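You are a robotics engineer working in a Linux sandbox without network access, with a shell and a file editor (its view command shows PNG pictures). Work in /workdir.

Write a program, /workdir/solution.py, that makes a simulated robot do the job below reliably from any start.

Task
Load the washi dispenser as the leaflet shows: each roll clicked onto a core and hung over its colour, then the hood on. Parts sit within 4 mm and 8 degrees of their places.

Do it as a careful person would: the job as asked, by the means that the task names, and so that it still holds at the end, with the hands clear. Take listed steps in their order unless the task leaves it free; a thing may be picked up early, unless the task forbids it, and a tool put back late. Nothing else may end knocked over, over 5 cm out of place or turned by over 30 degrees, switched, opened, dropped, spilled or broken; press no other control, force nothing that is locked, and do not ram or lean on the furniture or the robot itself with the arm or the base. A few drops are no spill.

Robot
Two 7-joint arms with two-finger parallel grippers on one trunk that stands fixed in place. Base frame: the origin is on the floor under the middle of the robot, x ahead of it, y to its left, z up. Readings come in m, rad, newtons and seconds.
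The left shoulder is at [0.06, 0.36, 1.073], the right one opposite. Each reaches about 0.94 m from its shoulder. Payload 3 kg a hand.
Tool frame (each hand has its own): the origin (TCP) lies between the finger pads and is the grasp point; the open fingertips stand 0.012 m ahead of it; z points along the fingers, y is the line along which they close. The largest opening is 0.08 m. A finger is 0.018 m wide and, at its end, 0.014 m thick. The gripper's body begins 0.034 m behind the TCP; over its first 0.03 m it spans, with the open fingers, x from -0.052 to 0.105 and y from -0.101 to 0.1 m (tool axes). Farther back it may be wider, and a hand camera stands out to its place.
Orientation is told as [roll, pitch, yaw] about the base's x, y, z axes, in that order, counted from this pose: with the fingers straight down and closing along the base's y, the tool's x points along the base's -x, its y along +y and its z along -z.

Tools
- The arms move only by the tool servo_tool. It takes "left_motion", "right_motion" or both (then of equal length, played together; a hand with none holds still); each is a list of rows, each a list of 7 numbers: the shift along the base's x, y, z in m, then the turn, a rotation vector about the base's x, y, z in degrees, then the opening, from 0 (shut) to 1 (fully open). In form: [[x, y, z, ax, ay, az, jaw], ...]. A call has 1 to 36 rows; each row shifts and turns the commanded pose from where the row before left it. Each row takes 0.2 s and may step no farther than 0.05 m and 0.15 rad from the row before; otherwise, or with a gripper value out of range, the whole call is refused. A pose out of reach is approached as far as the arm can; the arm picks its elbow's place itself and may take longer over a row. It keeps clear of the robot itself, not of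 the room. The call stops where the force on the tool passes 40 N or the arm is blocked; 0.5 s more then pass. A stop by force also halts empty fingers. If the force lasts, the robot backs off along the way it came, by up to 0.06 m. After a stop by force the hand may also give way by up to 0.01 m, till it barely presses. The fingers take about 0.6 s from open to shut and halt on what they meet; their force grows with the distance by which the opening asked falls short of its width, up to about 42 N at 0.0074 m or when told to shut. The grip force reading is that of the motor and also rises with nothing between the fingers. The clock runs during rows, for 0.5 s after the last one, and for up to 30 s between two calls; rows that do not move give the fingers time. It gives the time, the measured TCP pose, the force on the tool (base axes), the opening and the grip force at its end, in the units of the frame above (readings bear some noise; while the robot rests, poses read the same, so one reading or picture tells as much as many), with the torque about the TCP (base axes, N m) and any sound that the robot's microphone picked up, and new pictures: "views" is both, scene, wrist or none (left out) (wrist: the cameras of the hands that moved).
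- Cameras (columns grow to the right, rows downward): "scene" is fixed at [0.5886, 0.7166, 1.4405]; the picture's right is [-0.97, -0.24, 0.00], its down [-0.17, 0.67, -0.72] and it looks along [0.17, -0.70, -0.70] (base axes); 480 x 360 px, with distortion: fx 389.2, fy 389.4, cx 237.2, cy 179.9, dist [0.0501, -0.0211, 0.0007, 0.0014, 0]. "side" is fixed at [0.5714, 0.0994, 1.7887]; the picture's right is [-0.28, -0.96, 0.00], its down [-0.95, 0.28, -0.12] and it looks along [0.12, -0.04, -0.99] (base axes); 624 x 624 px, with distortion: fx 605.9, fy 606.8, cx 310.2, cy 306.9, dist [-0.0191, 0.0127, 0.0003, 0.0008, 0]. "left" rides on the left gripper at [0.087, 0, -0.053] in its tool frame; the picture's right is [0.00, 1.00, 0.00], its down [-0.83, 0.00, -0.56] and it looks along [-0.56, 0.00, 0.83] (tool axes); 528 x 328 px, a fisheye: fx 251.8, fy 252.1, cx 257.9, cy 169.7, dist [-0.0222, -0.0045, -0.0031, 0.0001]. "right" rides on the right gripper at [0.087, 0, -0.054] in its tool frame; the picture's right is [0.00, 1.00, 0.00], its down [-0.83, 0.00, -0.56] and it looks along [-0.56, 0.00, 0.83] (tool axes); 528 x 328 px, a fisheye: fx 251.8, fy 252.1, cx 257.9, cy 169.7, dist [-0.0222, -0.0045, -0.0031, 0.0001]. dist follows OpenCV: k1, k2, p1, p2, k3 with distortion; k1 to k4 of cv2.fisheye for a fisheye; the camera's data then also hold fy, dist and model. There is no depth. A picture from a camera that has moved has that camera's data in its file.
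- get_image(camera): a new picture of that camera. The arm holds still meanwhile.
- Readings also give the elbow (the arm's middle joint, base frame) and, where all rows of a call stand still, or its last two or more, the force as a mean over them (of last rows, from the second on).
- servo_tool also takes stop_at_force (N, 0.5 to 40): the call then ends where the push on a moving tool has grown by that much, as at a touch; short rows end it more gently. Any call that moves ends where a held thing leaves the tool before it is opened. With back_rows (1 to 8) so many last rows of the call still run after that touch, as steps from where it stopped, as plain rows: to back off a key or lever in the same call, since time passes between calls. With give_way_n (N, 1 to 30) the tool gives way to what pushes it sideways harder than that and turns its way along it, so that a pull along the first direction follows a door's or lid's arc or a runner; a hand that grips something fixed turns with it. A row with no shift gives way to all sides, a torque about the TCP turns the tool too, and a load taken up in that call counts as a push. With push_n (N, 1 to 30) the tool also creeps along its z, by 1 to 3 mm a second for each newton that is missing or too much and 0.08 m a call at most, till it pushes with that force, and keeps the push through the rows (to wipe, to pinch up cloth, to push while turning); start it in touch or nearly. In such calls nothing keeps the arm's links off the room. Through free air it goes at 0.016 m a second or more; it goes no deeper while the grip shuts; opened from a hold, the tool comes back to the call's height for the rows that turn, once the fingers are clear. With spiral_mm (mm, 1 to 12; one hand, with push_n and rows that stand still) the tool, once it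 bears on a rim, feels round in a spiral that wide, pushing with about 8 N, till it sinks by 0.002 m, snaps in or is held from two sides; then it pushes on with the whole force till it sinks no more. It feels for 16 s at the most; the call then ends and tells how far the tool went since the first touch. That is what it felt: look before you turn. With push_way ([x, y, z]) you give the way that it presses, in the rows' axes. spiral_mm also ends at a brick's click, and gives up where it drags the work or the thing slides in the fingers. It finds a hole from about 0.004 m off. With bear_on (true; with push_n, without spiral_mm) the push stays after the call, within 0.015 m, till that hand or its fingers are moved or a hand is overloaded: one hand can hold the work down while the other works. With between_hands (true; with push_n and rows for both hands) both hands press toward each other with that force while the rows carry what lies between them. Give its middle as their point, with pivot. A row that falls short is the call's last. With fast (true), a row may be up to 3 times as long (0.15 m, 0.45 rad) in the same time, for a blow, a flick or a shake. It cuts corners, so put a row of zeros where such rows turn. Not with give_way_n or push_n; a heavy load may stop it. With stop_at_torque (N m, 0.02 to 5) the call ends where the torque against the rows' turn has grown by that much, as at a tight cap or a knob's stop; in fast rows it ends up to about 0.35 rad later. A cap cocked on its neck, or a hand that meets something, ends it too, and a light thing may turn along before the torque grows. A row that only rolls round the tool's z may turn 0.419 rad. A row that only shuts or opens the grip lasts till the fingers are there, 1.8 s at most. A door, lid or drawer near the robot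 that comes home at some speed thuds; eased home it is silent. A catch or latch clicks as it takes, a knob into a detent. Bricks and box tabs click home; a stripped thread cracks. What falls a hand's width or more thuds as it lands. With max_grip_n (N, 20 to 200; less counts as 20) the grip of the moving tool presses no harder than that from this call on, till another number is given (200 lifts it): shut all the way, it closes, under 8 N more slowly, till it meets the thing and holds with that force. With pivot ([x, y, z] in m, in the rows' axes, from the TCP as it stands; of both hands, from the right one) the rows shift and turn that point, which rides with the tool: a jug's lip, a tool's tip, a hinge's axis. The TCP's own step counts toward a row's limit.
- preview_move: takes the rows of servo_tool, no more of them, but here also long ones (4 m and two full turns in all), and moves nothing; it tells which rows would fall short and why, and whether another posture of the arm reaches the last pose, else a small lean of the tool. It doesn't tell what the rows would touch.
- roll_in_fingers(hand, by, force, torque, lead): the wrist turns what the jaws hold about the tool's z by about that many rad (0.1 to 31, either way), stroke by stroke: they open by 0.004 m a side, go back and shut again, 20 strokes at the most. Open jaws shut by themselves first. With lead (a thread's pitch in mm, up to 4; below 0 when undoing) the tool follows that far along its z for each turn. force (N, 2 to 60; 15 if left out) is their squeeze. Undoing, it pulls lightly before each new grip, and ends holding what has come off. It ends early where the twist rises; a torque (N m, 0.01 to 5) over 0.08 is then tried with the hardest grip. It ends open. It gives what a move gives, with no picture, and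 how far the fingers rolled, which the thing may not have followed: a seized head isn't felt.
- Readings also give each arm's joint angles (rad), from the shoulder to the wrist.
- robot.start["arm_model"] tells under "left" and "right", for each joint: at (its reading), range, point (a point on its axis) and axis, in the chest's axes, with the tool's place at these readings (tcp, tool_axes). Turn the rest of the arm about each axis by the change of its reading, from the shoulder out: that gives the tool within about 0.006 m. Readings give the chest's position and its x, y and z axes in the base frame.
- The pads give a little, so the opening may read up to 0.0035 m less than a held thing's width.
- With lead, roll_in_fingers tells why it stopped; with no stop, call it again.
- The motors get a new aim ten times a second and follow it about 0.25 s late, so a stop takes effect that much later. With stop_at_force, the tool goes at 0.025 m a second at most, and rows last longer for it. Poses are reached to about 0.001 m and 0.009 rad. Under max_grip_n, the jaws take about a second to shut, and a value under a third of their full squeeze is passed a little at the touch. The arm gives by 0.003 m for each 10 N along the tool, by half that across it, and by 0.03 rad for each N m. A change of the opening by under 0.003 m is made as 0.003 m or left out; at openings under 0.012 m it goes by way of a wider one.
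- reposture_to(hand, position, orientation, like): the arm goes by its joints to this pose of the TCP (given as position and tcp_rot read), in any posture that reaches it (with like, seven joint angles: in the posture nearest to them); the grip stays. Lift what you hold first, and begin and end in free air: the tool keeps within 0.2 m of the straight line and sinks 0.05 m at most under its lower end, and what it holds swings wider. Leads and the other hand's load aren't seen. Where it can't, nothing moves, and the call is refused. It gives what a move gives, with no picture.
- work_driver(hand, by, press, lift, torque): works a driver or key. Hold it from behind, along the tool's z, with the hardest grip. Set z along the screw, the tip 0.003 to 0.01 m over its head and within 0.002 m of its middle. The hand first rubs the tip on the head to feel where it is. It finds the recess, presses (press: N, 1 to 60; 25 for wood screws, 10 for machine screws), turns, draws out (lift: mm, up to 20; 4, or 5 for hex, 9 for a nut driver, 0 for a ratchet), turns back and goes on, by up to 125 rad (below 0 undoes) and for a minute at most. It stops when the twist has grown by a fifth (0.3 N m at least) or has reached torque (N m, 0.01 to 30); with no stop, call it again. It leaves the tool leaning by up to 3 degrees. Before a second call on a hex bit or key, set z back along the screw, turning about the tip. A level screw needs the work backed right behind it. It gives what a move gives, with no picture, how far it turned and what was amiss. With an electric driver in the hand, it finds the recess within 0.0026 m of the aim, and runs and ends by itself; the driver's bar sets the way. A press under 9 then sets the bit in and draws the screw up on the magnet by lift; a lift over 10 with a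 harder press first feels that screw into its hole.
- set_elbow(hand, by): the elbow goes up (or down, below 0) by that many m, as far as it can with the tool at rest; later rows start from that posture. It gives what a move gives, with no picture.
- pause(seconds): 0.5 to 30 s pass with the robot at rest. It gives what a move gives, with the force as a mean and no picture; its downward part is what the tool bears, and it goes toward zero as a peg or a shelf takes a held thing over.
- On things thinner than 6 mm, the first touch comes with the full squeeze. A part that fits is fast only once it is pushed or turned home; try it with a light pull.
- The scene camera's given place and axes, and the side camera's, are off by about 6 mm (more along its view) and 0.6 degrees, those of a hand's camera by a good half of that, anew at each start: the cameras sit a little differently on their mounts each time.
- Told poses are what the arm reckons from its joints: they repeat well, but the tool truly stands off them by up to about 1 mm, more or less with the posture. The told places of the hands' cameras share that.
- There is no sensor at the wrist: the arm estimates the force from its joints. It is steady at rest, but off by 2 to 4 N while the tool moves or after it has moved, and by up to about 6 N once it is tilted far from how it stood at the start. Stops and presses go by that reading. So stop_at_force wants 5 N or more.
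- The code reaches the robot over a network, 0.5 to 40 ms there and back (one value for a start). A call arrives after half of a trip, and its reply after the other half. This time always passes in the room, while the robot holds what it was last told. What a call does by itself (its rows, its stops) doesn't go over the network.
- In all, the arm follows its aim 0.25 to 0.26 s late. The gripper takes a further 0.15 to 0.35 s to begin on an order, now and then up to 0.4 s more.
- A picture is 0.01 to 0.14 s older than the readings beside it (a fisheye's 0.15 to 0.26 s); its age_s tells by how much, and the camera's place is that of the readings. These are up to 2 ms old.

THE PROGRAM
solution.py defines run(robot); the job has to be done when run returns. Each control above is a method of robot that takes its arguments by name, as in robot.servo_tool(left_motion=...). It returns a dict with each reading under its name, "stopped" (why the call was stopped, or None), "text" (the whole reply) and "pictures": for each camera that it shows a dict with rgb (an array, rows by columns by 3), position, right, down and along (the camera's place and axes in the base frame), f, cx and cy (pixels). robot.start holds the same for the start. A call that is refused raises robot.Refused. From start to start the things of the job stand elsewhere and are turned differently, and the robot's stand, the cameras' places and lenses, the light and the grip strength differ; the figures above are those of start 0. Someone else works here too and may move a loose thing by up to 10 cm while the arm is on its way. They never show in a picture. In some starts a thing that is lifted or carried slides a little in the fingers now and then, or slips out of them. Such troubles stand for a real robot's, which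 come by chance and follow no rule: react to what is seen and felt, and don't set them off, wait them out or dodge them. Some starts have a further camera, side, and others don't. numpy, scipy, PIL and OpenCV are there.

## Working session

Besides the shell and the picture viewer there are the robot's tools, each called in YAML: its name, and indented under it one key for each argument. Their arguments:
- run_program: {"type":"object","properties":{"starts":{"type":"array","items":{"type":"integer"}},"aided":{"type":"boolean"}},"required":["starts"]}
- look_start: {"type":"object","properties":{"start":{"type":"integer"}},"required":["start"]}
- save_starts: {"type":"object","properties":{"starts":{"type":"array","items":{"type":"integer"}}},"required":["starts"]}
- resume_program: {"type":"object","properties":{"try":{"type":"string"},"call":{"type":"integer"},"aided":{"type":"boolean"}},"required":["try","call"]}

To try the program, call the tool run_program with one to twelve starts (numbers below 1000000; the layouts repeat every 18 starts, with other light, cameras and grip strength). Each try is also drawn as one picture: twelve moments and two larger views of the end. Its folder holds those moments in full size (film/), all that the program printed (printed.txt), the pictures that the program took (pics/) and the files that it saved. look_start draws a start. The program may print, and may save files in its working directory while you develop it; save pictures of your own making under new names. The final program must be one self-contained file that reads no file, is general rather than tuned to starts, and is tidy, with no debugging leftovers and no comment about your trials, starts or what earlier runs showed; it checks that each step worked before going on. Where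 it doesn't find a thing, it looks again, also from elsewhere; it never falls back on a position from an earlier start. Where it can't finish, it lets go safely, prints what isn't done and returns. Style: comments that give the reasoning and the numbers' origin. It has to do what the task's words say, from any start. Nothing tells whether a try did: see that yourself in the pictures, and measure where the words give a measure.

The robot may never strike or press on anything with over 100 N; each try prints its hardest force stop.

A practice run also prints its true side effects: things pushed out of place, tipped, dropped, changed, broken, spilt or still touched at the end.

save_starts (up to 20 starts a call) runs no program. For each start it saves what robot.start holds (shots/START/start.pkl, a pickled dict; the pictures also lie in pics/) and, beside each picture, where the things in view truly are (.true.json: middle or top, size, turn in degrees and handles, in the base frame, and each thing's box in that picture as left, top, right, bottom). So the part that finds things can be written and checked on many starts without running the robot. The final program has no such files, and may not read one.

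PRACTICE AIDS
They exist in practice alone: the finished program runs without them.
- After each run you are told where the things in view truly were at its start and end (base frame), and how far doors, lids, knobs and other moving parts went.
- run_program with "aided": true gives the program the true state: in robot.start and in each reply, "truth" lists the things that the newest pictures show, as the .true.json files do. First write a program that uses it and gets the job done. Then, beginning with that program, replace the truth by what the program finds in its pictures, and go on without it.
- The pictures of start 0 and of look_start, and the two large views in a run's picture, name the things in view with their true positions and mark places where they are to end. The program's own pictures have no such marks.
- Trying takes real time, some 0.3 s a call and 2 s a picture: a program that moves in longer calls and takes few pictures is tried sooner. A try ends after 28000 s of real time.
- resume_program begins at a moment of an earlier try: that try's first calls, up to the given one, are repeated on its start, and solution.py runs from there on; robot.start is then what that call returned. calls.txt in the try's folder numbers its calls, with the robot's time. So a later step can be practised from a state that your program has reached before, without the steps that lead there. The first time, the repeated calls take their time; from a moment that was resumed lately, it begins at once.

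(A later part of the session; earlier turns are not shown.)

```bash
cd /workdir && wc -l src/*.py && cat src/a_head.py src/b_arm.py
```

```text
  169 src/a_head.py
  165 src/b_arm.py
  237 src/c_vision.py
  220 src/d_things.py
  190 src/e_plan.py
  176 src/f_eyes.py
  243 src/g_job.py
 1400 total
"""Loads the washi dispenser: six rolls, each clicked onto a core and hung over its colour, then the hood.

A roll lies flat and has to end upright, but hand and camera only clear the board within about 45 degrees of
straight down. So the quarter turn is made in two halves: the roll is pressed onto a core, taken again with the hand
leaning one way, stood on its rim with the hand leaning the other way, and taken from above to be hung. Every step
starts from what the hand cameras show of the roll, so one that was moved or has slipped is taken up where it is.

Poses are 4 x 4 matrices in the base frame; lengths are in metres, angles in degrees unless they are joint angles.
"""
from dataclasses import dataclass

import cv2
import numpy as np
from scipy.spatial.transform import Rotation

# ---------------------------------------------------------------------------------------------------------------------
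# Sizes of the parts, measured in close pictures of them. Where the parts are is found anew in every run.
# ---------------------------------------------------------------------------------------------------------------------
MM = 0.001
COLOURS = ("red", "orange", "yellow", "green", "blue", "purple")    # the leaflet's order, and that of the bays

BOARD_HALF = (155 * MM, 360 * MM)       # half its depth and half its length
BOARD_THICK = 9 * MM

# Roll and core share one frame: the origin in the roll's middle, z along the axle, away from the core's flange.
ROLL_R, ROLL_HALF = 22.15 * MM, 7.6 * MM
CARD_R = 16.7 * MM                      # of the white card ring inside the tape
FLANGE_R, FLANGE_Z = 17.55 * MM, -9.15 * MM
HUB_R, HUB_TOP = 14.7 * MM, 8 * MM
PIN_R, PIN_Z = 2.9 * MM, 14.2 * MM      # the axle pins end this far from the middle
POST_R, POST_TOP = 12 * MM, 32 * MM     # above the board
SEAT_Z = 41 * MM                        # middle of a core on its post, above the board

# Dispenser frame: the origin under its middle, y along it toward the red end, the colour patches on the -x side.
PLATE = (37 * MM, 106.5 * MM, 7 * MM)   # half width, half length, height of the top
PLINTH = (28.65 * MM, 98.5 * MM, 12 * MM)
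UPRIGHT = (12 * MM, 5.5 * MM, 47 * MM)
BAY_PITCH = 31.2 * MM
BAY_Y = (2.5 - np.arange(6)) * BAY_PITCH
AXLE_Z = 37.4 * MM
PATCH_X, PATCH_HALF = -17.7 * MM, 9 * MM

# Hood frame: the origin in the knob's head, y along the hood.
HOOD_HALF, HOOD_WALL = np.array([32.8, 102.1]) * MM, 2 * MM
HOOD_FOOT, HOOD_ROOF = -72.5 * MM, -12.8 * MM
KNOB_R, KNOB_Z, STEM_R = 9.65 * MM, (-5 * MM, 6.5 * MM), 5.8 * MM


class Unfinished(Exception):
    """The job cannot be carried on."""


# ---------------------------------------------------------------------------------------------------------------------
# Poses and shapes
# ---------------------------------------------------------------------------------------------------------------------
X, Y, Z = np.eye(3)
DOWN = np.diag([-1.0, 1.0, -1.0, 1.0])      # the tool at zero roll, pitch and yaw


def shift(position):
    pose = np.eye(4)
    pose[:3, 3] = position
    return pose


def spin(axis, degrees):
    pose = np.eye(4)
    pose[:3, :3] = cv2.Rodrigues(np.asarray(axis, float) * np.radians(degrees))[0]
    return pose


def raised(pose, height):
    """One pose or many, moved straight up."""
    pose = np.array(pose)
    pose[..., 2, 3] += height
    return pose


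def apply(pose, points):
    """Points (n x 3) of the frame `pose` in the outer frame; with many poses, for each of them."""
    return points @ np.swapaxes(pose[..., :3, :3], -1, -2) + pose[..., None, :3, 3]


def upright(position, azimuth=0.0, tilt=0.0):
    """A frame whose z leans by `tilt` toward `azimuth`; its y stays level."""
    return shift(position) @ spin(Z, azimuth) @ spin(Y, tilt)


def around(position, axis):
    """The frame of a round thing from its middle and its axis."""
    return upright(position, np.degrees(np.arctan2(axis[1], axis[0])), angle(axis, Z))


def aligned(frame, position, axis):
    """The frame moved to the position and tipped, by the least turn, so that its z is the axis."""
    frame = spin(unit(np.cross(frame[:3, 2], axis)), angle(frame[:3, 2], axis)) @ frame
    frame[:3, 3] = position
    return frame


def unit(vectors):
    return vectors / (np.linalg.norm(vectors, axis=-1, keepdims=True) + 1e-12)


def angle(a, b):
    return np.degrees(np.arctan2(np.linalg.norm(np.cross(a, b), axis=-1), np.sum(a * b, axis=-1)))


def distance(a, b):
    return np.linalg.norm(a[..., :3, 3] - b[..., :3, 3], axis=-1)


def rotation_between(a, b):
    """The rotation vector (rad, outer axes) that turns pose a into pose b."""
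    turn = b[..., :3, :3] @ np.swapaxes(a[..., :3, :3], -1, -2)
    return Rotation.from_matrix(turn.reshape(-1, 3, 3)).as_rotvec().reshape(turn.shape[:-1])


def turn_between(a, b):
    return np.degrees(np.linalg.norm(rotation_between(a, b), axis=-1))


def blend(a, b, shares):
    """The poses at these shares of the straight way from a to b."""
    shares = np.asarray(shares, float)[:, None]
    poses = np.tile(a, (len(shares), 1, 1))
    poses[:, :3, 3] += shares * (b[:3, 3] - a[:3, 3])
    poses[:, :3, :3] = Rotation.from_rotvec(shares * rotation_between(a, b)).as_matrix() @ a[:3, :3]
    return poses


def grid(*axes):
    """All combinations of the values, one a row."""
    return np.stack(np.meshgrid(*axes, indexing="ij"), axis=-1).reshape(-1, len(axes))


def span(half, step):
    """Values about `step` apart from -half to half, 0 among them."""
    return np.linspace(-half, half, 2 * round(half / step) + 1)


def box(half, *heights):
    """The corners of a rectangle about the z axis, at each of the heights."""
    return grid((-half[0], half[0]), (-half[1], half[1]), heights)


def drum(radius, *heights, count=48):
    """Points on a circle about the z axis, at each of the heights."""
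    turn, z = grid(np.arange(count) * 2 * np.pi / count, heights).T
    return np.stack([radius * np.cos(turn), radius * np.sin(turn), z], axis=1)


def block(frame, half_x, half_y, top, radius=0.0):
    """An upright obstacle with rounded corners under the frame, `top` higher than its origin."""
    yaw = np.arctan2(-frame[0, 1], frame[1, 1])
    return frame[0, 3], frame[1, 3], yaw, half_x, half_y, radius, frame[2, 3] + top


def clearance(points, blocks):
    """The least gap between sets of points (... x n x 3) and the blocks."""
    least = np.full(points.shape[:-2], np.inf)
    for x, y, yaw, half_x, half_y, radius, top in blocks:
        dx, dy, c, s = points[..., 0] - x, points[..., 1] - y, np.cos(yaw), np.sin(yaw)
        u, v = np.abs(dx * c + dy * s) - half_x + radius, np.abs(dy * c - dx * s) - half_y + radius
        beside = np.hypot(np.maximum(u, 0), np.maximum(v, 0)) + np.minimum(np.maximum(u, v), 0) - radius
        least = np.minimum(least, np.maximum(beside, points[..., 2] - top).min(axis=-1))
    return least


# ---------------------------------------------------------------------------------------------------------------------
# The arms
# ---------------------------------------------------------------------------------------------------------------------
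FULL_OPENING = 80 * MM
ROW_STEP, ROW_TURN, ROWS_A_CALL = 45 * MM, 0.14, 36     # a little inside servo_tool's limits for a row


class Chain:
    """The kinematics of one arm, from robot.start["arm_model"]. All methods take many postures or poses at once."""

    def __init__(self, start, side):
        model = start["arm_model"][side]
        chest = shift(start["chest position"])
        chest[:3, :3] = np.transpose(start["chest axes"])
        self.rest = np.array(model["at"])
        self.low, self.high = np.transpose(model["range"])
        self.points = apply(chest, np.array(model["point"]))
        axes = np.array(model["axis"]) @ chest[:3, :3].T
        self.axes = axes / np.linalg.norm(axes, axis=1, keepdims=True)
        self.skews = np.cross(np.eye(3)[None], self.axes[:, None])
        tool = shift(model["tcp"])
        tool[:3, :3] = Rotation.from_matrix(np.transpose(model["tool_axes"])).as_matrix()
        self.tool = chest @ tool

    def forward(self, q):
        """The tool's pose, and the point and axis of every joint."""
        frame = np.tile(np.eye(4), (len(q), 1, 1))
        joint = frame.copy()
        points, axes = np.empty((2, len(q), 7, 3))
        for i, (point, skew) in enumerate(zip(self.points, self.skews)):
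            points[:, i] = frame[:, :3, :3] @ point + frame[:, :3, 3]
            axes[:, i] = frame[:, :3, :3] @ self.axes[i]
            change = (q[:, i] - self.rest[i])[:, None, None]
            joint[:, :3, :3] = np.eye(3) + np.sin(change) * skew + (1 - np.cos(change)) * (skew @ skew)
            joint[:, :3, 3] = point - joint[:, :3, :3] @ point
            frame = frame @ joint
        return frame @ self.tool, points, axes

    def step(self, q, goals, wish=0.0):
        """One least-squares step toward the goals; `wish` is followed as far as it leaves the tool at rest."""
        tool, points, axes = self.forward(q)
        error = np.hstack([goals[:, :3, 3] - tool[:, :3, 3], rotation_between(tool, goals)])
        columns = np.concatenate([np.cross(axes, tool[:, None, :3, 3] - points), axes], axis=2)
        jacobian = np.swapaxes(columns, 1, 2)
        wish = np.broadcast_to(wish, q.shape)
        rest = error[..., None] - jacobian @ wish[..., None]
        change = wish + (columns @ np.linalg.solve(jacobian @ columns + 2e-4 * np.eye(6), rest))[..., 0]
        return q + change * np.minimum(1, 0.4 / (np.abs(change).max(axis=1, keepdims=True) + 1e-9))

    def margin(self, q, goals):
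        """How far (rad) the nearest joint is from its limit; -1 where the posture misses its goal."""
        tool = self.forward(q)[0]
        reached = (distance(tool, goals) < 1.5 * MM) & (np.linalg.norm(rotation_between(tool, goals), axis=1) < 0.01)
        room = np.minimum(q - self.low, self.high - q)
        room[:, 3] = np.minimum(room[:, 3], q[:, 3] - 0.55)     # the elbow is straight at 0.47 rad
        return np.where(reached, room.min(axis=1), -1.0)

    def solve(self, goals):
        """A comfortable posture for each goal, and its margin: the elbow up and all joints away from their limits."""
        q = np.tile(self.rest, (len(goals), 1))
        middle, half = (self.low + self.high) / 2, (self.high - self.low) / 2
        for count in range(24):
            # The last joint turns about the tool's z, so it is set outright; this picks its turn within the range.
            tool, _, axes = self.forward(q)
            x_now, x_goal = tool[:, :3, 0], goals[:, :3, 0]
            twist = np.arctan2(np.sum(np.cross(x_now, x_goal) * axes[:, 6], axis=1), np.sum(x_now * x_goal, axis=1))
            q[:, 6] = (q[:, 6] + twist - middle[6] + np.pi) % (2 * np.pi) + middle[6] - np.pi
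            wish = -0.6 * ((q - middle) / half) ** 7
            wish[:, 2] -= 0.3 * q[:, 2]
            q = np.clip(self.step(q, goals, wish if count < 20 else 0.0), self.low, self.high)
        return q, self.margin(q, goals)

    def follow(self, q, path):
        """The postures along a path of poses, and the least margin. The servo, too, takes the least joint motion."""
        postures = []
        for goal in path:
            q = self.step(self.step(q[None], goal[None]), goal[None])[0]
            postures.append(q)
        postures = np.array(postures)
        return postures, self.margin(postures, path).min()

    def spheres(self, q):
        """Middles (postures x 11 x 3) and radii of balls that cover the arm from the upper arm to the hand."""
        tool, points, _ = self.forward(q)
        shoulder, elbow, wrist = points[:, 1], points[:, 3], points[:, 5]
        along = [(shoulder + elbow) / 2] + [elbow + share * (wrist - elbow) for share in (0, 0.25, 0.5, 0.75, 1)]
        hand = apply(tool, np.array([[0, 0, -200], [0, 0, -110], [0, 65, -65], [0, -65, -65], [70, 0, -65]]) * MM)
        middles = np.concatenate([np.stack(along, axis=1), hand], axis=1)
        return middles, np.array([90, 100, 85, 80, 85, 90, 65, 55, 55, 55, 50]) * MM


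def way(start, stops, step=ROW_STEP):
    """Poses one row apart that go through the stops in straight lines, easing in and out of each."""
    poses = []
    for stop in stops:
        size = max(distance(start, stop) / step, np.linalg.norm(rotation_between(start, stop)) / ROW_TURN)
        if size > 1e-4:
            time = np.linspace(0, 1, int(np.ceil(1.5 * size)) + 1)[1:]      # the easing peaks at 1.5 times the mean
            poses.extend(blend(start, stop, time * time * (3 - 2 * time)))
        start = stop
    return np.array(poses or [start])


class Arm:
    """One arm. Rows count from the commanded pose, which no reading tells, so `aim` keeps track of it."""

    def __init__(self, robot, side):
        self.robot, self.side = robot, side
        self.chain = Chain(robot.start, side)
        self.read(robot.start)
        self.aim = self.pose
        self.opening = min(self.width, FULL_OPENING)
        self.mount = None       # the hand camera's pose in the tool frame ...
        self.gains = np.ones(3, np.float32)     # ... and its white balance

    def read(self, reply):
        self.pose = shift(reply[self.side + "_position"])
        self.pose[:3, :3] = Rotation.from_euler("xyz", reply[self.side + "_tcp_rot"]).as_matrix() @ DOWN[:3, :3]
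        self.q = np.array(reply[self.side + "_joint angles"])
        self.width = reply[self.side + "_grip_width"]
        self.force = np.array(reply[self.side + "_ft_force"])
        self.stopped = reply["stopped"]
        self.text = reply["text"]

    def play(self, poses, **options):
        """Runs the poses as rows. Returns False if a call was stopped."""
        for first in range(0, len(poses), ROWS_A_CALL):
            part = poses[first:first + ROWS_A_CALL]
            before = np.concatenate([self.aim[None], part[:-1]])
            rows = np.column_stack([part[:, :3, 3] - before[:, :3, 3], np.degrees(rotation_between(before, part)),
                                    np.full(len(part), self.opening / FULL_OPENING)])
            self.read(self.robot.servo_tool(**{self.side + "_motion": rows.tolist()}, **options))
            self.aim = self.pose if self.stopped else part[-1]      # a stop draws the command back to the tool
            if self.stopped:
                return False
        return True

    def move(self, *stops, step=ROW_STEP):
        """Goes through free air and comes to rest. Returns whether it arrived."""
        for _ in range(2):
            poses = way(self.aim, stops, step)
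            if not self.play(np.concatenate([poses, poses[-1:], poses[-1:]])):      # two still rows to settle
                return False
            if distance(self.pose, self.aim) < 2.5 * MM and np.linalg.norm(rotation_between(self.pose, self.aim)) < 0.02:
                # The tool rests within 1 mm of the command, by chance on either side: a share of the gap is real.
                self.aim = blend(self.aim, self.pose, [0.3])[0]
                return True
            self.aim, stops = self.pose, stops[-1:]
        return False

    def feel(self, goal, force):
        """Goes slowly toward the goal until the push has grown by `force`. Returns whether it met something."""
        return not self.play(way(self.aim, [goal]), stop_at_force=force)

    def jaws(self, opening):
        self.opening = opening
        self.play(self.aim[None])

    def reposture(self, goal, like):
        orientation = Rotation.from_matrix(goal[:3, :3] @ DOWN[:3, :3]).as_euler("xyz")
        self.read(self.robot.reposture_to(hand=self.side, position=goal[:3, 3].tolist(),
                                          orientation=orientation.tolist(), like=like.tolist()))
        self.aim = self.pose
```

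```bash
cd /workdir && cat src/c_vision.py
```

```text
# ---------------------------------------------------------------------------------------------------------------------
# Pictures: what colour a pixel is, where an outline runs, and the pose that puts the outline there
# ---------------------------------------------------------------------------------------------------------------------
# log(R/G) and log(B/G) of the materials under white light, read from pictures of them. The hood's knob is "yellow".
CHROMA = {"white": (0, 0), "board": (-0.125, -0.06), "wood": (0.16, -0.345),
          "red": (0.68, -0.085), "orange": (0.42, -0.32), "yellow": (0.17, -0.68),
          "green": (-0.155, -0.29), "blue": (-0.305, 0.18), "purple": (0.245, 0.28)}


class View:
    """One picture of a hand camera."""

    def __init__(self, arm, picture):
        self.arm, self.tool, self.width, self.lens = arm, arm.pose, arm.width, picture
        self.rgb = cv2.GaussianBlur(picture["rgb"].astype(np.float32), (0, 0), 0.6)
        # The lens lights a circle of 1.05 rad about its axis; within it, the fingers hide what lies behind them.
        self.clear = np.zeros(self.rgb.shape[:2], np.float32)
        cv2.circle(self.clear, (round(picture["cx"]), round(picture["cy"])), round(0.99 * picture["f"]), 1, -1)
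        self.clear[:2] = self.clear[-18:] = 0
        for side in (-1, 1):
            pad = grid((-10, 10), (-1, 18), (13.5, -14))
            link = grid((-14, 14), (14, 38), (-8, -36))
            for finger in (pad, link):
                self.cover(apply(self.tool, (finger * MM + arm.width / 2 * Y) * (1, side, 1)))
        self.balance()

    def cover(self, points):
        """Marks what these points surround as hidden."""
        cv2.fillConvexPoly(self.clear, cv2.convexHull(self.project(points).round().astype(np.int32)), 0)

    def balance(self):
        """Takes the camera's colour cast out. `shares` then tells how well each pixel fits each material."""
        log = np.log(self.rgb * self.arm.gains + 4)
        chroma = log[..., ::2] - log[..., 1:2]
        fits = []
        for own in np.float32(list(CHROMA.values())):
            # Glare pales a colour and shade deepens it, by about a third; its hue stays.
            depth = np.clip(chroma @ own / (own @ own + 1e-9), 0.72, 1.8)
            fits.append(np.exp(-np.sum((chroma - depth[..., None] * own) ** 2, axis=-1) / (2 * 0.06 ** 2)))
        self.shares = dict(zip(CHROMA, fits / (np.sum(fits, axis=0) + 0.01)))
        # A clear wall has no colour, but dims what is behind it by a tenth or so: only steps in this layer mean anything.
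        self.shares["glass"] = -6 * log.mean(axis=-1)

    @property
    def camera(self):
        return self.tool @ self.arm.mount

    def project(self, points, camera=None):
        """The pixels of points, by OpenCV's fisheye model."""
        camera = self.camera if camera is None else camera
        local = (points - camera[:3, 3]) @ camera[:3, :3]
        off_axis = np.hypot(local[..., 0], local[..., 1]) + 1e-12
        theta = np.minimum(np.arctan2(off_axis, local[..., 2]), 1.5)
        scale = theta * np.polyval([*self.lens["dist"][::-1], 1], theta ** 2) / off_axis
        return local[..., :2] * scale[..., None] * (self.lens["f"], self.lens["fy"]) + (self.lens["cx"], self.lens["cy"])

    @staticmethod
    def read(layer, pixels):
        """The values of a picture-sized layer at the pixels (at least two axes of them); 0 outside."""
        where = pixels.reshape(len(pixels), -1, 2).astype(np.float32)
        return cv2.remap(layer, where, None, cv2.INTER_LINEAR).reshape(pixels.shape[:-1] + layer.shape[2:])

    def shows(self, points, blocks=()):
        """Which of the points are in the picture and behind neither the hand nor any of the blocks."""
        shown = self.read(self.clear, self.project(points)[None])[0] > 0.99
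        if blocks:
            sight = unit(self.camera[:3, 3] - points)[:, None] * np.arange(2, 90, 4)[:, None] * MM
            shown &= clearance(points[:, None] + sight, blocks) > 0
        return shown

    def scale(self, point):
        """The length that one pixel spans at the point."""
        return np.linalg.norm(point - self.camera[:3, 3]) / self.lens["f"]


@dataclass
class Part:
    """A convex part of a thing. The parts of one thing are stacked along its z."""
    corners: np.ndarray
    material: str
    side: int = 1               # 1: the material lies inside the outline, -1: outside
    skirt: float = 0.0          # a side wall this high lies under it, whose foot could be taken for the outline


def along_ring(ring, spacing):
    """Evenly spaced points on a closed line, and the way along it at each."""
    steps = np.roll(ring, -1, axis=0) - ring
    ends = np.cumsum(np.linalg.norm(steps, axis=1))
    count = int(np.clip(ends[-1] / spacing, 8, 200))
    at = (np.arange(count) + 0.5) * ends[-1] / count
    index = np.searchsorted(ends, at)
    along = unit(steps[index])
    return ring[index] + steps[index] - along * (ends[index] - at)[:, None], along


def outlines(parts, view, pose, spacing):
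    """The stretches of outline where the camera should see a material end, `spacing` pixels from point to point.

    Yields the material, the points, the way along the outline and the way toward the material, in the base frame.
    """
    eye = (view.camera[:3, 3] - pose[:3, 3]) @ pose[:3, :3]
    # Of stacked parts, one can only hide those that lie farther along z from the eye.
    parts = sorted(parts, key=lambda part: max(part.corners[:, 2].min() - eye[2], eye[2] - part.corners[:, 2].max()))
    rings, walls = [], []
    for part in parts:
        rays = part.corners - eye
        local = rays @ around(eye, unit(rays).mean(axis=0))[:3, :3]
        ring = cv2.convexHull(np.float32(1e3 * local[:, :2] / local[:, 2:]), returnPoints=False).ravel()
        rings.append(part.corners[ring])
        walls.append(unit(np.cross(rays[ring], np.roll(rays[ring], -1, axis=0))))
    pixel = view.scale(pose[:3, 3])
    for rank, part in enumerate(parts):
        points, along = along_ring(rings[rank], spacing * pixel)
        inward = part.side * unit(np.cross(points - eye, along))
        stretches = {}
        open_ = part.skirt * inward[:, 2] < 0.6 * pixel
        for other_rank, other in enumerate(parts):
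            # Outlines less than two pixels apart blur into one, so neither of them is used.
            inside = (unit(points - eye) @ walls[other_rank].T).min(axis=1) * view.lens["f"]
            if other.material == "glass":
                open_ &= (inside > 2) | (other_rank >= rank)        # it hides nothing
            elif other is not part:
                if other_rank > rank and other.material != part.material:
                    stretches[other.material] = stretches.get(other.material, False) | open_ & (inside > 2)
                open_ &= inside < -2
        stretches[None] = open_
        for behind, chosen in stretches.items():
            # Shade greys the white parts, so a colour next to them tells their outline better.
            material, side = (behind, -1) if behind and part.material == "white" else (part.material, 1)
            if chosen.any():
                yield material, apply(pose, points[chosen]), along[chosen] @ pose[:3, :3].T, side * inward[chosen] @ pose[:3, :3].T


def scan(parts, views, poses, shifts, gap, count=1):
    """Tries each pose at each shift. Returns the `count` poses, each at its best shift, that explain most outline.

    The two sides of an outline are read `gap` away from it, so that is how finely the tries have to be spaced.
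    """
    scores = np.zeros((len(poses), len(shifts)))
    for score, pose in zip(scores, poses):
        for view in views:
            for material, points, _, inward in outlines(parts, view, pose, 9):
                inner, outer = (view.project(points + side * gap * inward + shifts[:, None]) for side in (1, -1))
                contrast = view.read(view.shares[material], inner) - view.read(view.shares[material], outer)
                score += np.sum((np.clip(contrast, -1, 1) - 0.1) * view.read(view.clear, outer), axis=1)
    return [shift(shifts[scores[best].argmax()]) @ poses[best] for best in np.argsort(-scores.max(axis=1))[:count]]


@dataclass
class Edges:
    """Where one view shows the outline of a thing: each point of the thing lies on a line normal . pixel = level."""
    view: View
    points: np.ndarray      # in the thing's frame
    normals: np.ndarray
    levels: np.ndarray
    shown: int              # how many points of the outline were in sight, found or not ...
    total: int              # ... and how many it has

    def misses(self, pose, camera=None):
        return np.sum(self.view.project(apply(pose, self.points), camera) * self.normals, axis=1) - self.levels


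def find_edges(parts, view, pose, reach, blocks):
    """Looks across the outline, `reach` pixels either way, for the sharpest change of colour where the material ends."""
    across = np.arange(-reach - 2, reach + 2.1, 0.5)
    found, shown, total = [np.empty((0, 6))], 0, 0
    for material, points, along, inward in outlines(parts, view, pose, 3.5):
        total += len(points)
        usable = view.shows(points, blocks)
        points, along, inward = points[usable], along[usable], inward[usable]
        if not len(points):
            continue
        shown += len(points)
        pixels = view.project(points)
        tangents = unit(view.project(points + 1e-4 * along) - pixels)
        normals = tangents[:, ::-1] * (1, -1)
        normals *= np.sign(np.sum(normals * (view.project(points + 1e-4 * inward) - pixels), axis=1))[:, None]
        strip = (pixels[:, None, None] + normals[:, None, None] * across[:, None, None]
                 + tangents[:, None, None] * np.array([[-1.2], [0], [1.2]]))
        colour, share = (view.read(layer, strip).mean(axis=2) for layer in (view.rgb, view.shares[material]))
        change = np.linalg.norm(colour[:, 4:-2] - colour[:, 2:-4], axis=-1)     # one sample more than `ends` each way
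        ends = np.clip(share[:, 8:] - share[:, :-8], 0, 0.6)
        peaks = (change[:, 1:-1] >= change[:, :-2]) & (change[:, 1:-1] > change[:, 2:])
        rating = peaks * (ends > 0.2) * ends * change[:, 1:-1] * np.exp(-0.5 * (across[4:-4] / reach) ** 2)
        rows = np.flatnonzero(rating.max(axis=1) > 0)
        best = rating[rows].argmax(axis=1)
        before, peak, after = (change[rows, best + step] for step in range(3))
        offset = across[best + 4] + 0.25 * (before - after) / (before - 2 * peak + after)   # the top of a parabola
        found.append(np.column_stack([(points[rows] - pose[:3, 3]) @ pose[:3, :3], normals[rows],
                                      np.sum(pixels[rows] * normals[rows], axis=1) + offset]))
    found = np.vstack(found)
    return Edges(view, found[:, :3], found[:, 3:5], found[:, 5], shown, total)


def nudge(change):
    """A small motion: a shift in m and a rotation vector in degrees."""
    pose = shift(change[:3])
    pose[:3, :3] = cv2.Rodrigues(np.radians(change[3:]))[0]
    return pose


def settle(misses, values, tolerance):
    """Gauss-Newton steps toward values that make the misses (pixels) small. Each value is in units of its own prior
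    spread about 0; a miss counts less and less past `tolerance`, as it is then likely another thing's edge."""
    for _ in range(3):
        now = misses(values)
        slopes = np.array([misses(values + step) - now for step in 1e-3 * np.eye(len(values))]) / 1e-3
        weighted = slopes / (tolerance ** 2 + now ** 2 + now ** 4 / (4 * tolerance ** 2))
        values = values - np.linalg.solve(weighted @ slopes.T + np.eye(len(values)), weighted @ now + values)
    return values


@dataclass
class Sighting:
    pose: np.ndarray
    agreement: float        # the share of the outline in sight that was found where the pose has it
    sight: float            # the share of the outline that was in sight
    evidence: float         # points found, less half of those missed


def fit(parts, views, guess, spread, blocks=(), reaches=(6, 4, 3, 2, 1.5)):
    """Refines a pose. `spread` says how far it may be off along (mm) and about (degrees) each of its own axes."""
    spread = np.multiply(spread, (MM, MM, MM, 1, 1, 1))
    values = np.zeros(6)

    def misses(trial):
        return np.concatenate([each.misses(guess @ nudge(trial * spread)) for each in edges])

    for reach in reaches:
        edges = [find_edges(parts, view, guess @ nudge(values * spread), reach, blocks) for view in views]
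        values = settle(misses, values, 0.4 * reach)
    shown = sum(each.shown for each in edges)
    hits = np.sum(np.abs(misses(values)) < 1.2)
    return Sighting(guess @ nudge(values * spread), hits / max(shown, 1), shown / max(sum(each.total for each in edges), 1),
                    hits - (shown - hits) / 2)
```

```bash
cd /workdir && cat src/d_things.py
```

```text
# ---------------------------------------------------------------------------------------------------------------------
# The things: how each looks, what room it takes and how it is held
# ---------------------------------------------------------------------------------------------------------------------
BOARD_PARTS = [Part(box(BOARD_HALF, 0, -BOARD_THICK), "wood", side=-1)]
FLANGE = Part(drum(FLANGE_R, FLANGE_Z, -ROLL_HALF), "white")
CORE_PARTS = [FLANGE, Part(drum(HUB_R, -ROLL_HALF, HUB_TOP), "white")]
KNOB_PARTS = [Part(drum(KNOB_R, *KNOB_Z), "yellow"), Part(drum(STEM_R, HOOD_ROOF, KNOB_Z[0]), "yellow")]


class Thing:
    """Something loose. While it is missing, `pose` is None and `last` tells where to begin looking.

    A search begins with patches of `material` about `radius` in size at each of the `heights` over the floor, the
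    likeliest first. `spread` is how far a guess may be off (see fit), `sure` the agreement that settles the matter.
    """
    pose = last = None
    placed = False

    def lose(self, pose=None):
        self.last, self.pose, self.placed = (self.pose if pose is None else pose)[:3, 3], None, False

    def twins(self, pose):
        """Other poses that look much the same."""
        return []


class Dispenser(Thing):
    name = "dispenser"
    material, radius, heights = "wood", PLATE[1], (PLATE[2],)
    spread, sure = (3, 3, 0.5, 0, 0, 2), 0.5

    @staticmethod
    def parts():
        patches = [Part(box((PATCH_HALF, PATCH_HALF), PLINTH[2]) + (PATCH_X, y, 0), colour)
                   for colour, y in zip(COLOURS, BAY_Y)]
        return [Part(box(PLATE, PLATE[2]), "wood", skirt=PLATE[2]), *patches]

    def guesses(self, views, point, thorough):
        poses = [upright(point - PLATE[2] * Z, yaw) for yaw in range(0, 360, 4)]
        return scan(self.parts(), views, poses, grid(span(0.03, 0.005), span(0.04, 0.005), (0,)), 5 * MM)

    @staticmethod
    def uprights(pose):
        return block(pose, UPRIGHT[0], 3 * BAY_PITCH + UPRIGHT[1], UPRIGHT[2])

    def blocks(self):
        return [block(self.pose, *PLATE[:2], PLINTH[2]), self.uprights(self.pose)]


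class Roll(Thing):
    radius, heights = 27 * MM, np.array([9, 22, 41, 58]) * MM   # lying, standing, on a post, on top of the bays
    spread, sure = (4, 4, 4, 8, 8, 0), 0.65
    width, opening = 2 * ROLL_R, 64 * MM        # 10 mm to spare on either side
    symmetry, turn_cost = 10, 0                 # any of the hand's turns will do
    least_back = 3 * MM
    hover = 48 * MM         # held this far over its place, it hides neither a core nor a bay

    def __init__(self, colour):
        self.material, self.name = colour, colour + " roll"
        self.cored = False

    def parts(self, width=np.inf):
        tape = drum(ROLL_R, -ROLL_HALF, ROLL_HALF)
        cards = [drum(CARD_R, side * (ROLL_HALF + 0.01 * MM)) for side in (1, -1)]
        if self.cored:
            pins = [drum(PIN_R, HUB_TOP, PIN_Z), drum(PIN_R, -PIN_Z, FLANGE_Z)]
            return [Part(tape, self.material), FLANGE, *(Part(corners, "white") for corners in [cards[0], *pins])]
        # Without a core the roll goes oval in a grip of that width, along y. The pads make it read 1.5 mm short.
        oval = (1, min(1, (width + 1.5 * MM) / self.width), 1)
        return [Part(tape * oval, self.material), *(Part(corners * oval, "white") for corners in cards)]

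    def guesses(self, views, point, thorough):
        tilts = range(0, 181 if self.cored else 91, 18) if thorough or self.cored else (0, 15)
        poses = [upright(point, azimuth, tilt) for tilt in tilts
                 for azimuth in np.linspace(0, 360, 1 + round(15 * np.sin(np.radians(tilt))), endpoint=False)]
        shifts = grid(span(0.015, 0.003), span(0.015, 0.003), span(0.006, 0.006))
        return scan(self.parts(), views, poses, shifts, 2.5 * MM, count=3)

    def twins(self, pose):
        return [pose @ spin(X, 180)] if self.cored else []

    def outline(self):
        pins = [(0, 0, -PIN_Z), (0, 0, PIN_Z)] if self.cored else np.empty((0, 3))
        return np.vstack([drum(ROLL_R, -ROLL_HALF, ROLL_HALF, count=12), pins])

    def blocks(self):
        frame = around(self.pose[:3, 3], self.pose[:3, 2])
        cos, sin = abs(frame[2, 2]), abs(frame[2, 0])
        half_x = ROLL_R * cos + (ROLL_HALF + MM) * sin
        top = (self.outline() @ frame[2, :3]).max()
        return [block(frame, half_x, ROLL_R, top, min(half_x, ROLL_R) * cos)]

    @staticmethod
    def ground(scene, frames, points):
        """The height of what the fingertips must stay over."""
        on_plinth = clearance(points[..., None, :] * (1, 1, 0), scene.dispenser.blocks()[:1]) < 4 * MM
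        return scene.floor_height(points, margin=4 * MM) + on_plinth * (PLINTH[2] + MM)

    @staticmethod
    def nearest_like(target, pose):
        """Of the poses that come to the same as the target, the one least turned from `pose`."""
        return aligned(pose, target[:3, 3], target[:3, 2])


class Hood(Thing):
    name = "hood"
    material, radius, heights = "yellow", 13 * MM, np.array([73, 90, 110, 130, 55, 35]) * MM     # of its knob
    spread, sure = (3, 3, 3, 2, 4, 2), 0.55
    width, opening = 20 * MM, 46 * MM
    symmetry, turn_cost = 180, 2        # with the jaws along its length, the camera sees both its ends
    least_back = 0.0
    hover = 65 * MM         # its rim is then 12 mm over the hung rolls

    @staticmethod
    def parts(width=None):
        # The eye looks through two walls, but through only one where it sees out of the open bottom.
        rim = HOOD_FOOT + 1.2 * MM      # where the rounded edge shows
        return [Part(box(HOOD_HALF, rim, HOOD_ROOF), "glass"), Part(box(HOOD_HALF - HOOD_WALL, rim), "glass", side=-1),
                *KNOB_PARTS]

    def guesses(self, views, point, thorough):
        knob, = scan(KNOB_PARTS, views, [shift(point)], grid(*[span(0.012, 0.002)] * 3), 2 * MM)
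        knob = fit(KNOB_PARTS, views, knob, (3, 3, 3, 0, 0, 0))
        if knob.agreement < 0.3:
            return []
        tilts = grid(span(90, 10), span(24, 12)) if thorough else grid(span(8, 4), (0,))
        poses = [knob.pose @ spin(Z, yaw) @ spin(X, nod) @ spin(Y, tilt)
                 for yaw in range(-90, 90, 6 if thorough else 4) for tilt, nod in tilts]
        return scan(self.parts()[:2], views[:2], poses, np.zeros((1, 3)), (6 if thorough else 4) * MM, count=4)

    @staticmethod
    def outline():
        return grid(span(HOOD_HALF[0], 0.03), span(HOOD_HALF[1], 0.017), (HOOD_FOOT,))

    def blocks(self):
        frame = upright(self.pose[:3, 3], np.degrees(np.arctan2(-self.pose[0, 1], self.pose[1, 1])))
        corners = apply(np.linalg.inv(frame) @ self.pose, box(HOOD_HALF, HOOD_FOOT, HOOD_ROOF))
        low, high = corners.min(axis=0), corners.max(axis=0)
        return [block(frame @ shift((low + high) / 2), *(high - low) / 2),
                block(self.pose, KNOB_R, KNOB_R, KNOB_Z[1], KNOB_R)]

    @staticmethod
    def ground(scene, frames, points):
        """The height of the roof under the fingertips."""
        normal, roof = frames[..., None, :3, 2], apply(frames, np.array([[0, 0, HOOD_ROOF]]))
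        return points[..., 2] - np.sum((points - roof) * normal, axis=-1) / normal[..., 2]

    @staticmethod
    def nearest_like(target, pose):
        return min((target, target @ spin(Z, 180)), key=lambda each: turn_between(each, pose))


class Scene:
    """Where the program believes things to be."""

    def __init__(self):
        self.board = None       # the middle of its top, y toward the cores
        self.posts = []         # the frame that a core has on each post
        self.cores = []         # the frames of the cores that are still free
        self.dispenser, self.rolls, self.hood = Dispenser(), [Roll(colour) for colour in COLOURS], Hood()
        self.things = [self.dispenser, *self.rolls, self.hood]

    def missing(self):
        return [thing for thing in self.things if thing.pose is None]

    def place(self, thing):
        """Where a roll or the hood is to end. The leaflet shows every flange toward the red end."""
        if thing is self.hood:
            return self.dispenser.pose @ shift((0, 0, PLATE[2] - HOOD_FOOT))
        return self.dispenser.pose @ upright((0, BAY_Y[self.rolls.index(thing)], AXLE_Z), -90, 90)

    def update(self, thing, pose):
        thing.pose = pose
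        if thing is self.dispenser:
            for carried in self.things:
                if carried.placed:
                    carried.pose = self.place(carried)

    def floor_height(self, points, margin=0.0):
        """The height of the board or the table under the points."""
        local = (points - self.board[:3, 3]) @ self.board[:3, :2]
        return self.board[2, 3] - BOARD_THICK * np.any(np.abs(local) > np.add(BOARD_HALF, margin), axis=-1)

    def floor(self):
        return [block(self.board, *BOARD_HALF, 0), block(self.board, 2, 2, -BOARD_THICK)]

    def room(self):
        """Fences: the table ends at a wall 0.24 m right of the board, and the leaflet leans back behind the board."""
        fences = [block(self.board @ shift((0, -BOARD_HALF[1] - 0.235 - 1, 0)), 2, 1, 2)]
        for top in np.arange(1, 5) * 0.065:     # four steps up the leaflet, which goes back by half its height
            fences.append(block(self.board @ shift((BOARD_HALF[0] + 0.07 + top / 2 + 0.5, 0, 0)), 0.5, 0.35, top))
        return fences

    def standing(self, *without):
        """What is known to stand on board and table."""
        blocks = [block(post, POST_R, POST_R, POST_TOP - SEAT_Z, POST_R) for post in self.posts]
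        for core in self.cores:
            if not any(core is each for each in without):
                blocks += [block(core, FLANGE_R, FLANGE_R, HUB_TOP, FLANGE_R), block(core, 7 * MM, 7 * MM, PIN_Z)]
        return blocks + [each for thing in self.things
                         if thing.pose is not None and not any(thing is each for each in without) for each in thing.blocks()]

    def blocks(self, *without):
        """What the hands must clear. While a thing is missing it may stand anywhere, as tall as the hood when on."""
        return [block(self.board, 1, 1, KNOB_Z[1] - HOOD_FOOT + PLATE[2])] if self.missing() else self.standing(*without)

    def screens(self, thing):
        """What may hide the thing from the cameras."""
        if thing is self.dispenser and thing.pose is not None:
            return self.standing(thing, self.hood) + [thing.uprights(thing.pose)]
        return self.standing(thing, self.hood)

    def free_spots(self, thing, near, room):
        """(cost, position) of spots on the board with that much room around them; the nearer, the cheaper."""
        spots = apply(self.board, grid(span(0.12, 0.02), span(0.32, 0.02), (0,)))
        gap = clearance(spots[:, None], self.blocks(thing))
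        cost = np.linalg.norm(spots[:, :2] - near[:2], axis=1) / 0.1 + shortfall(gap, room + 25 * MM, room)
        return [(each, spot) for each, spot in zip(cost, spots) if np.isfinite(each)]
```

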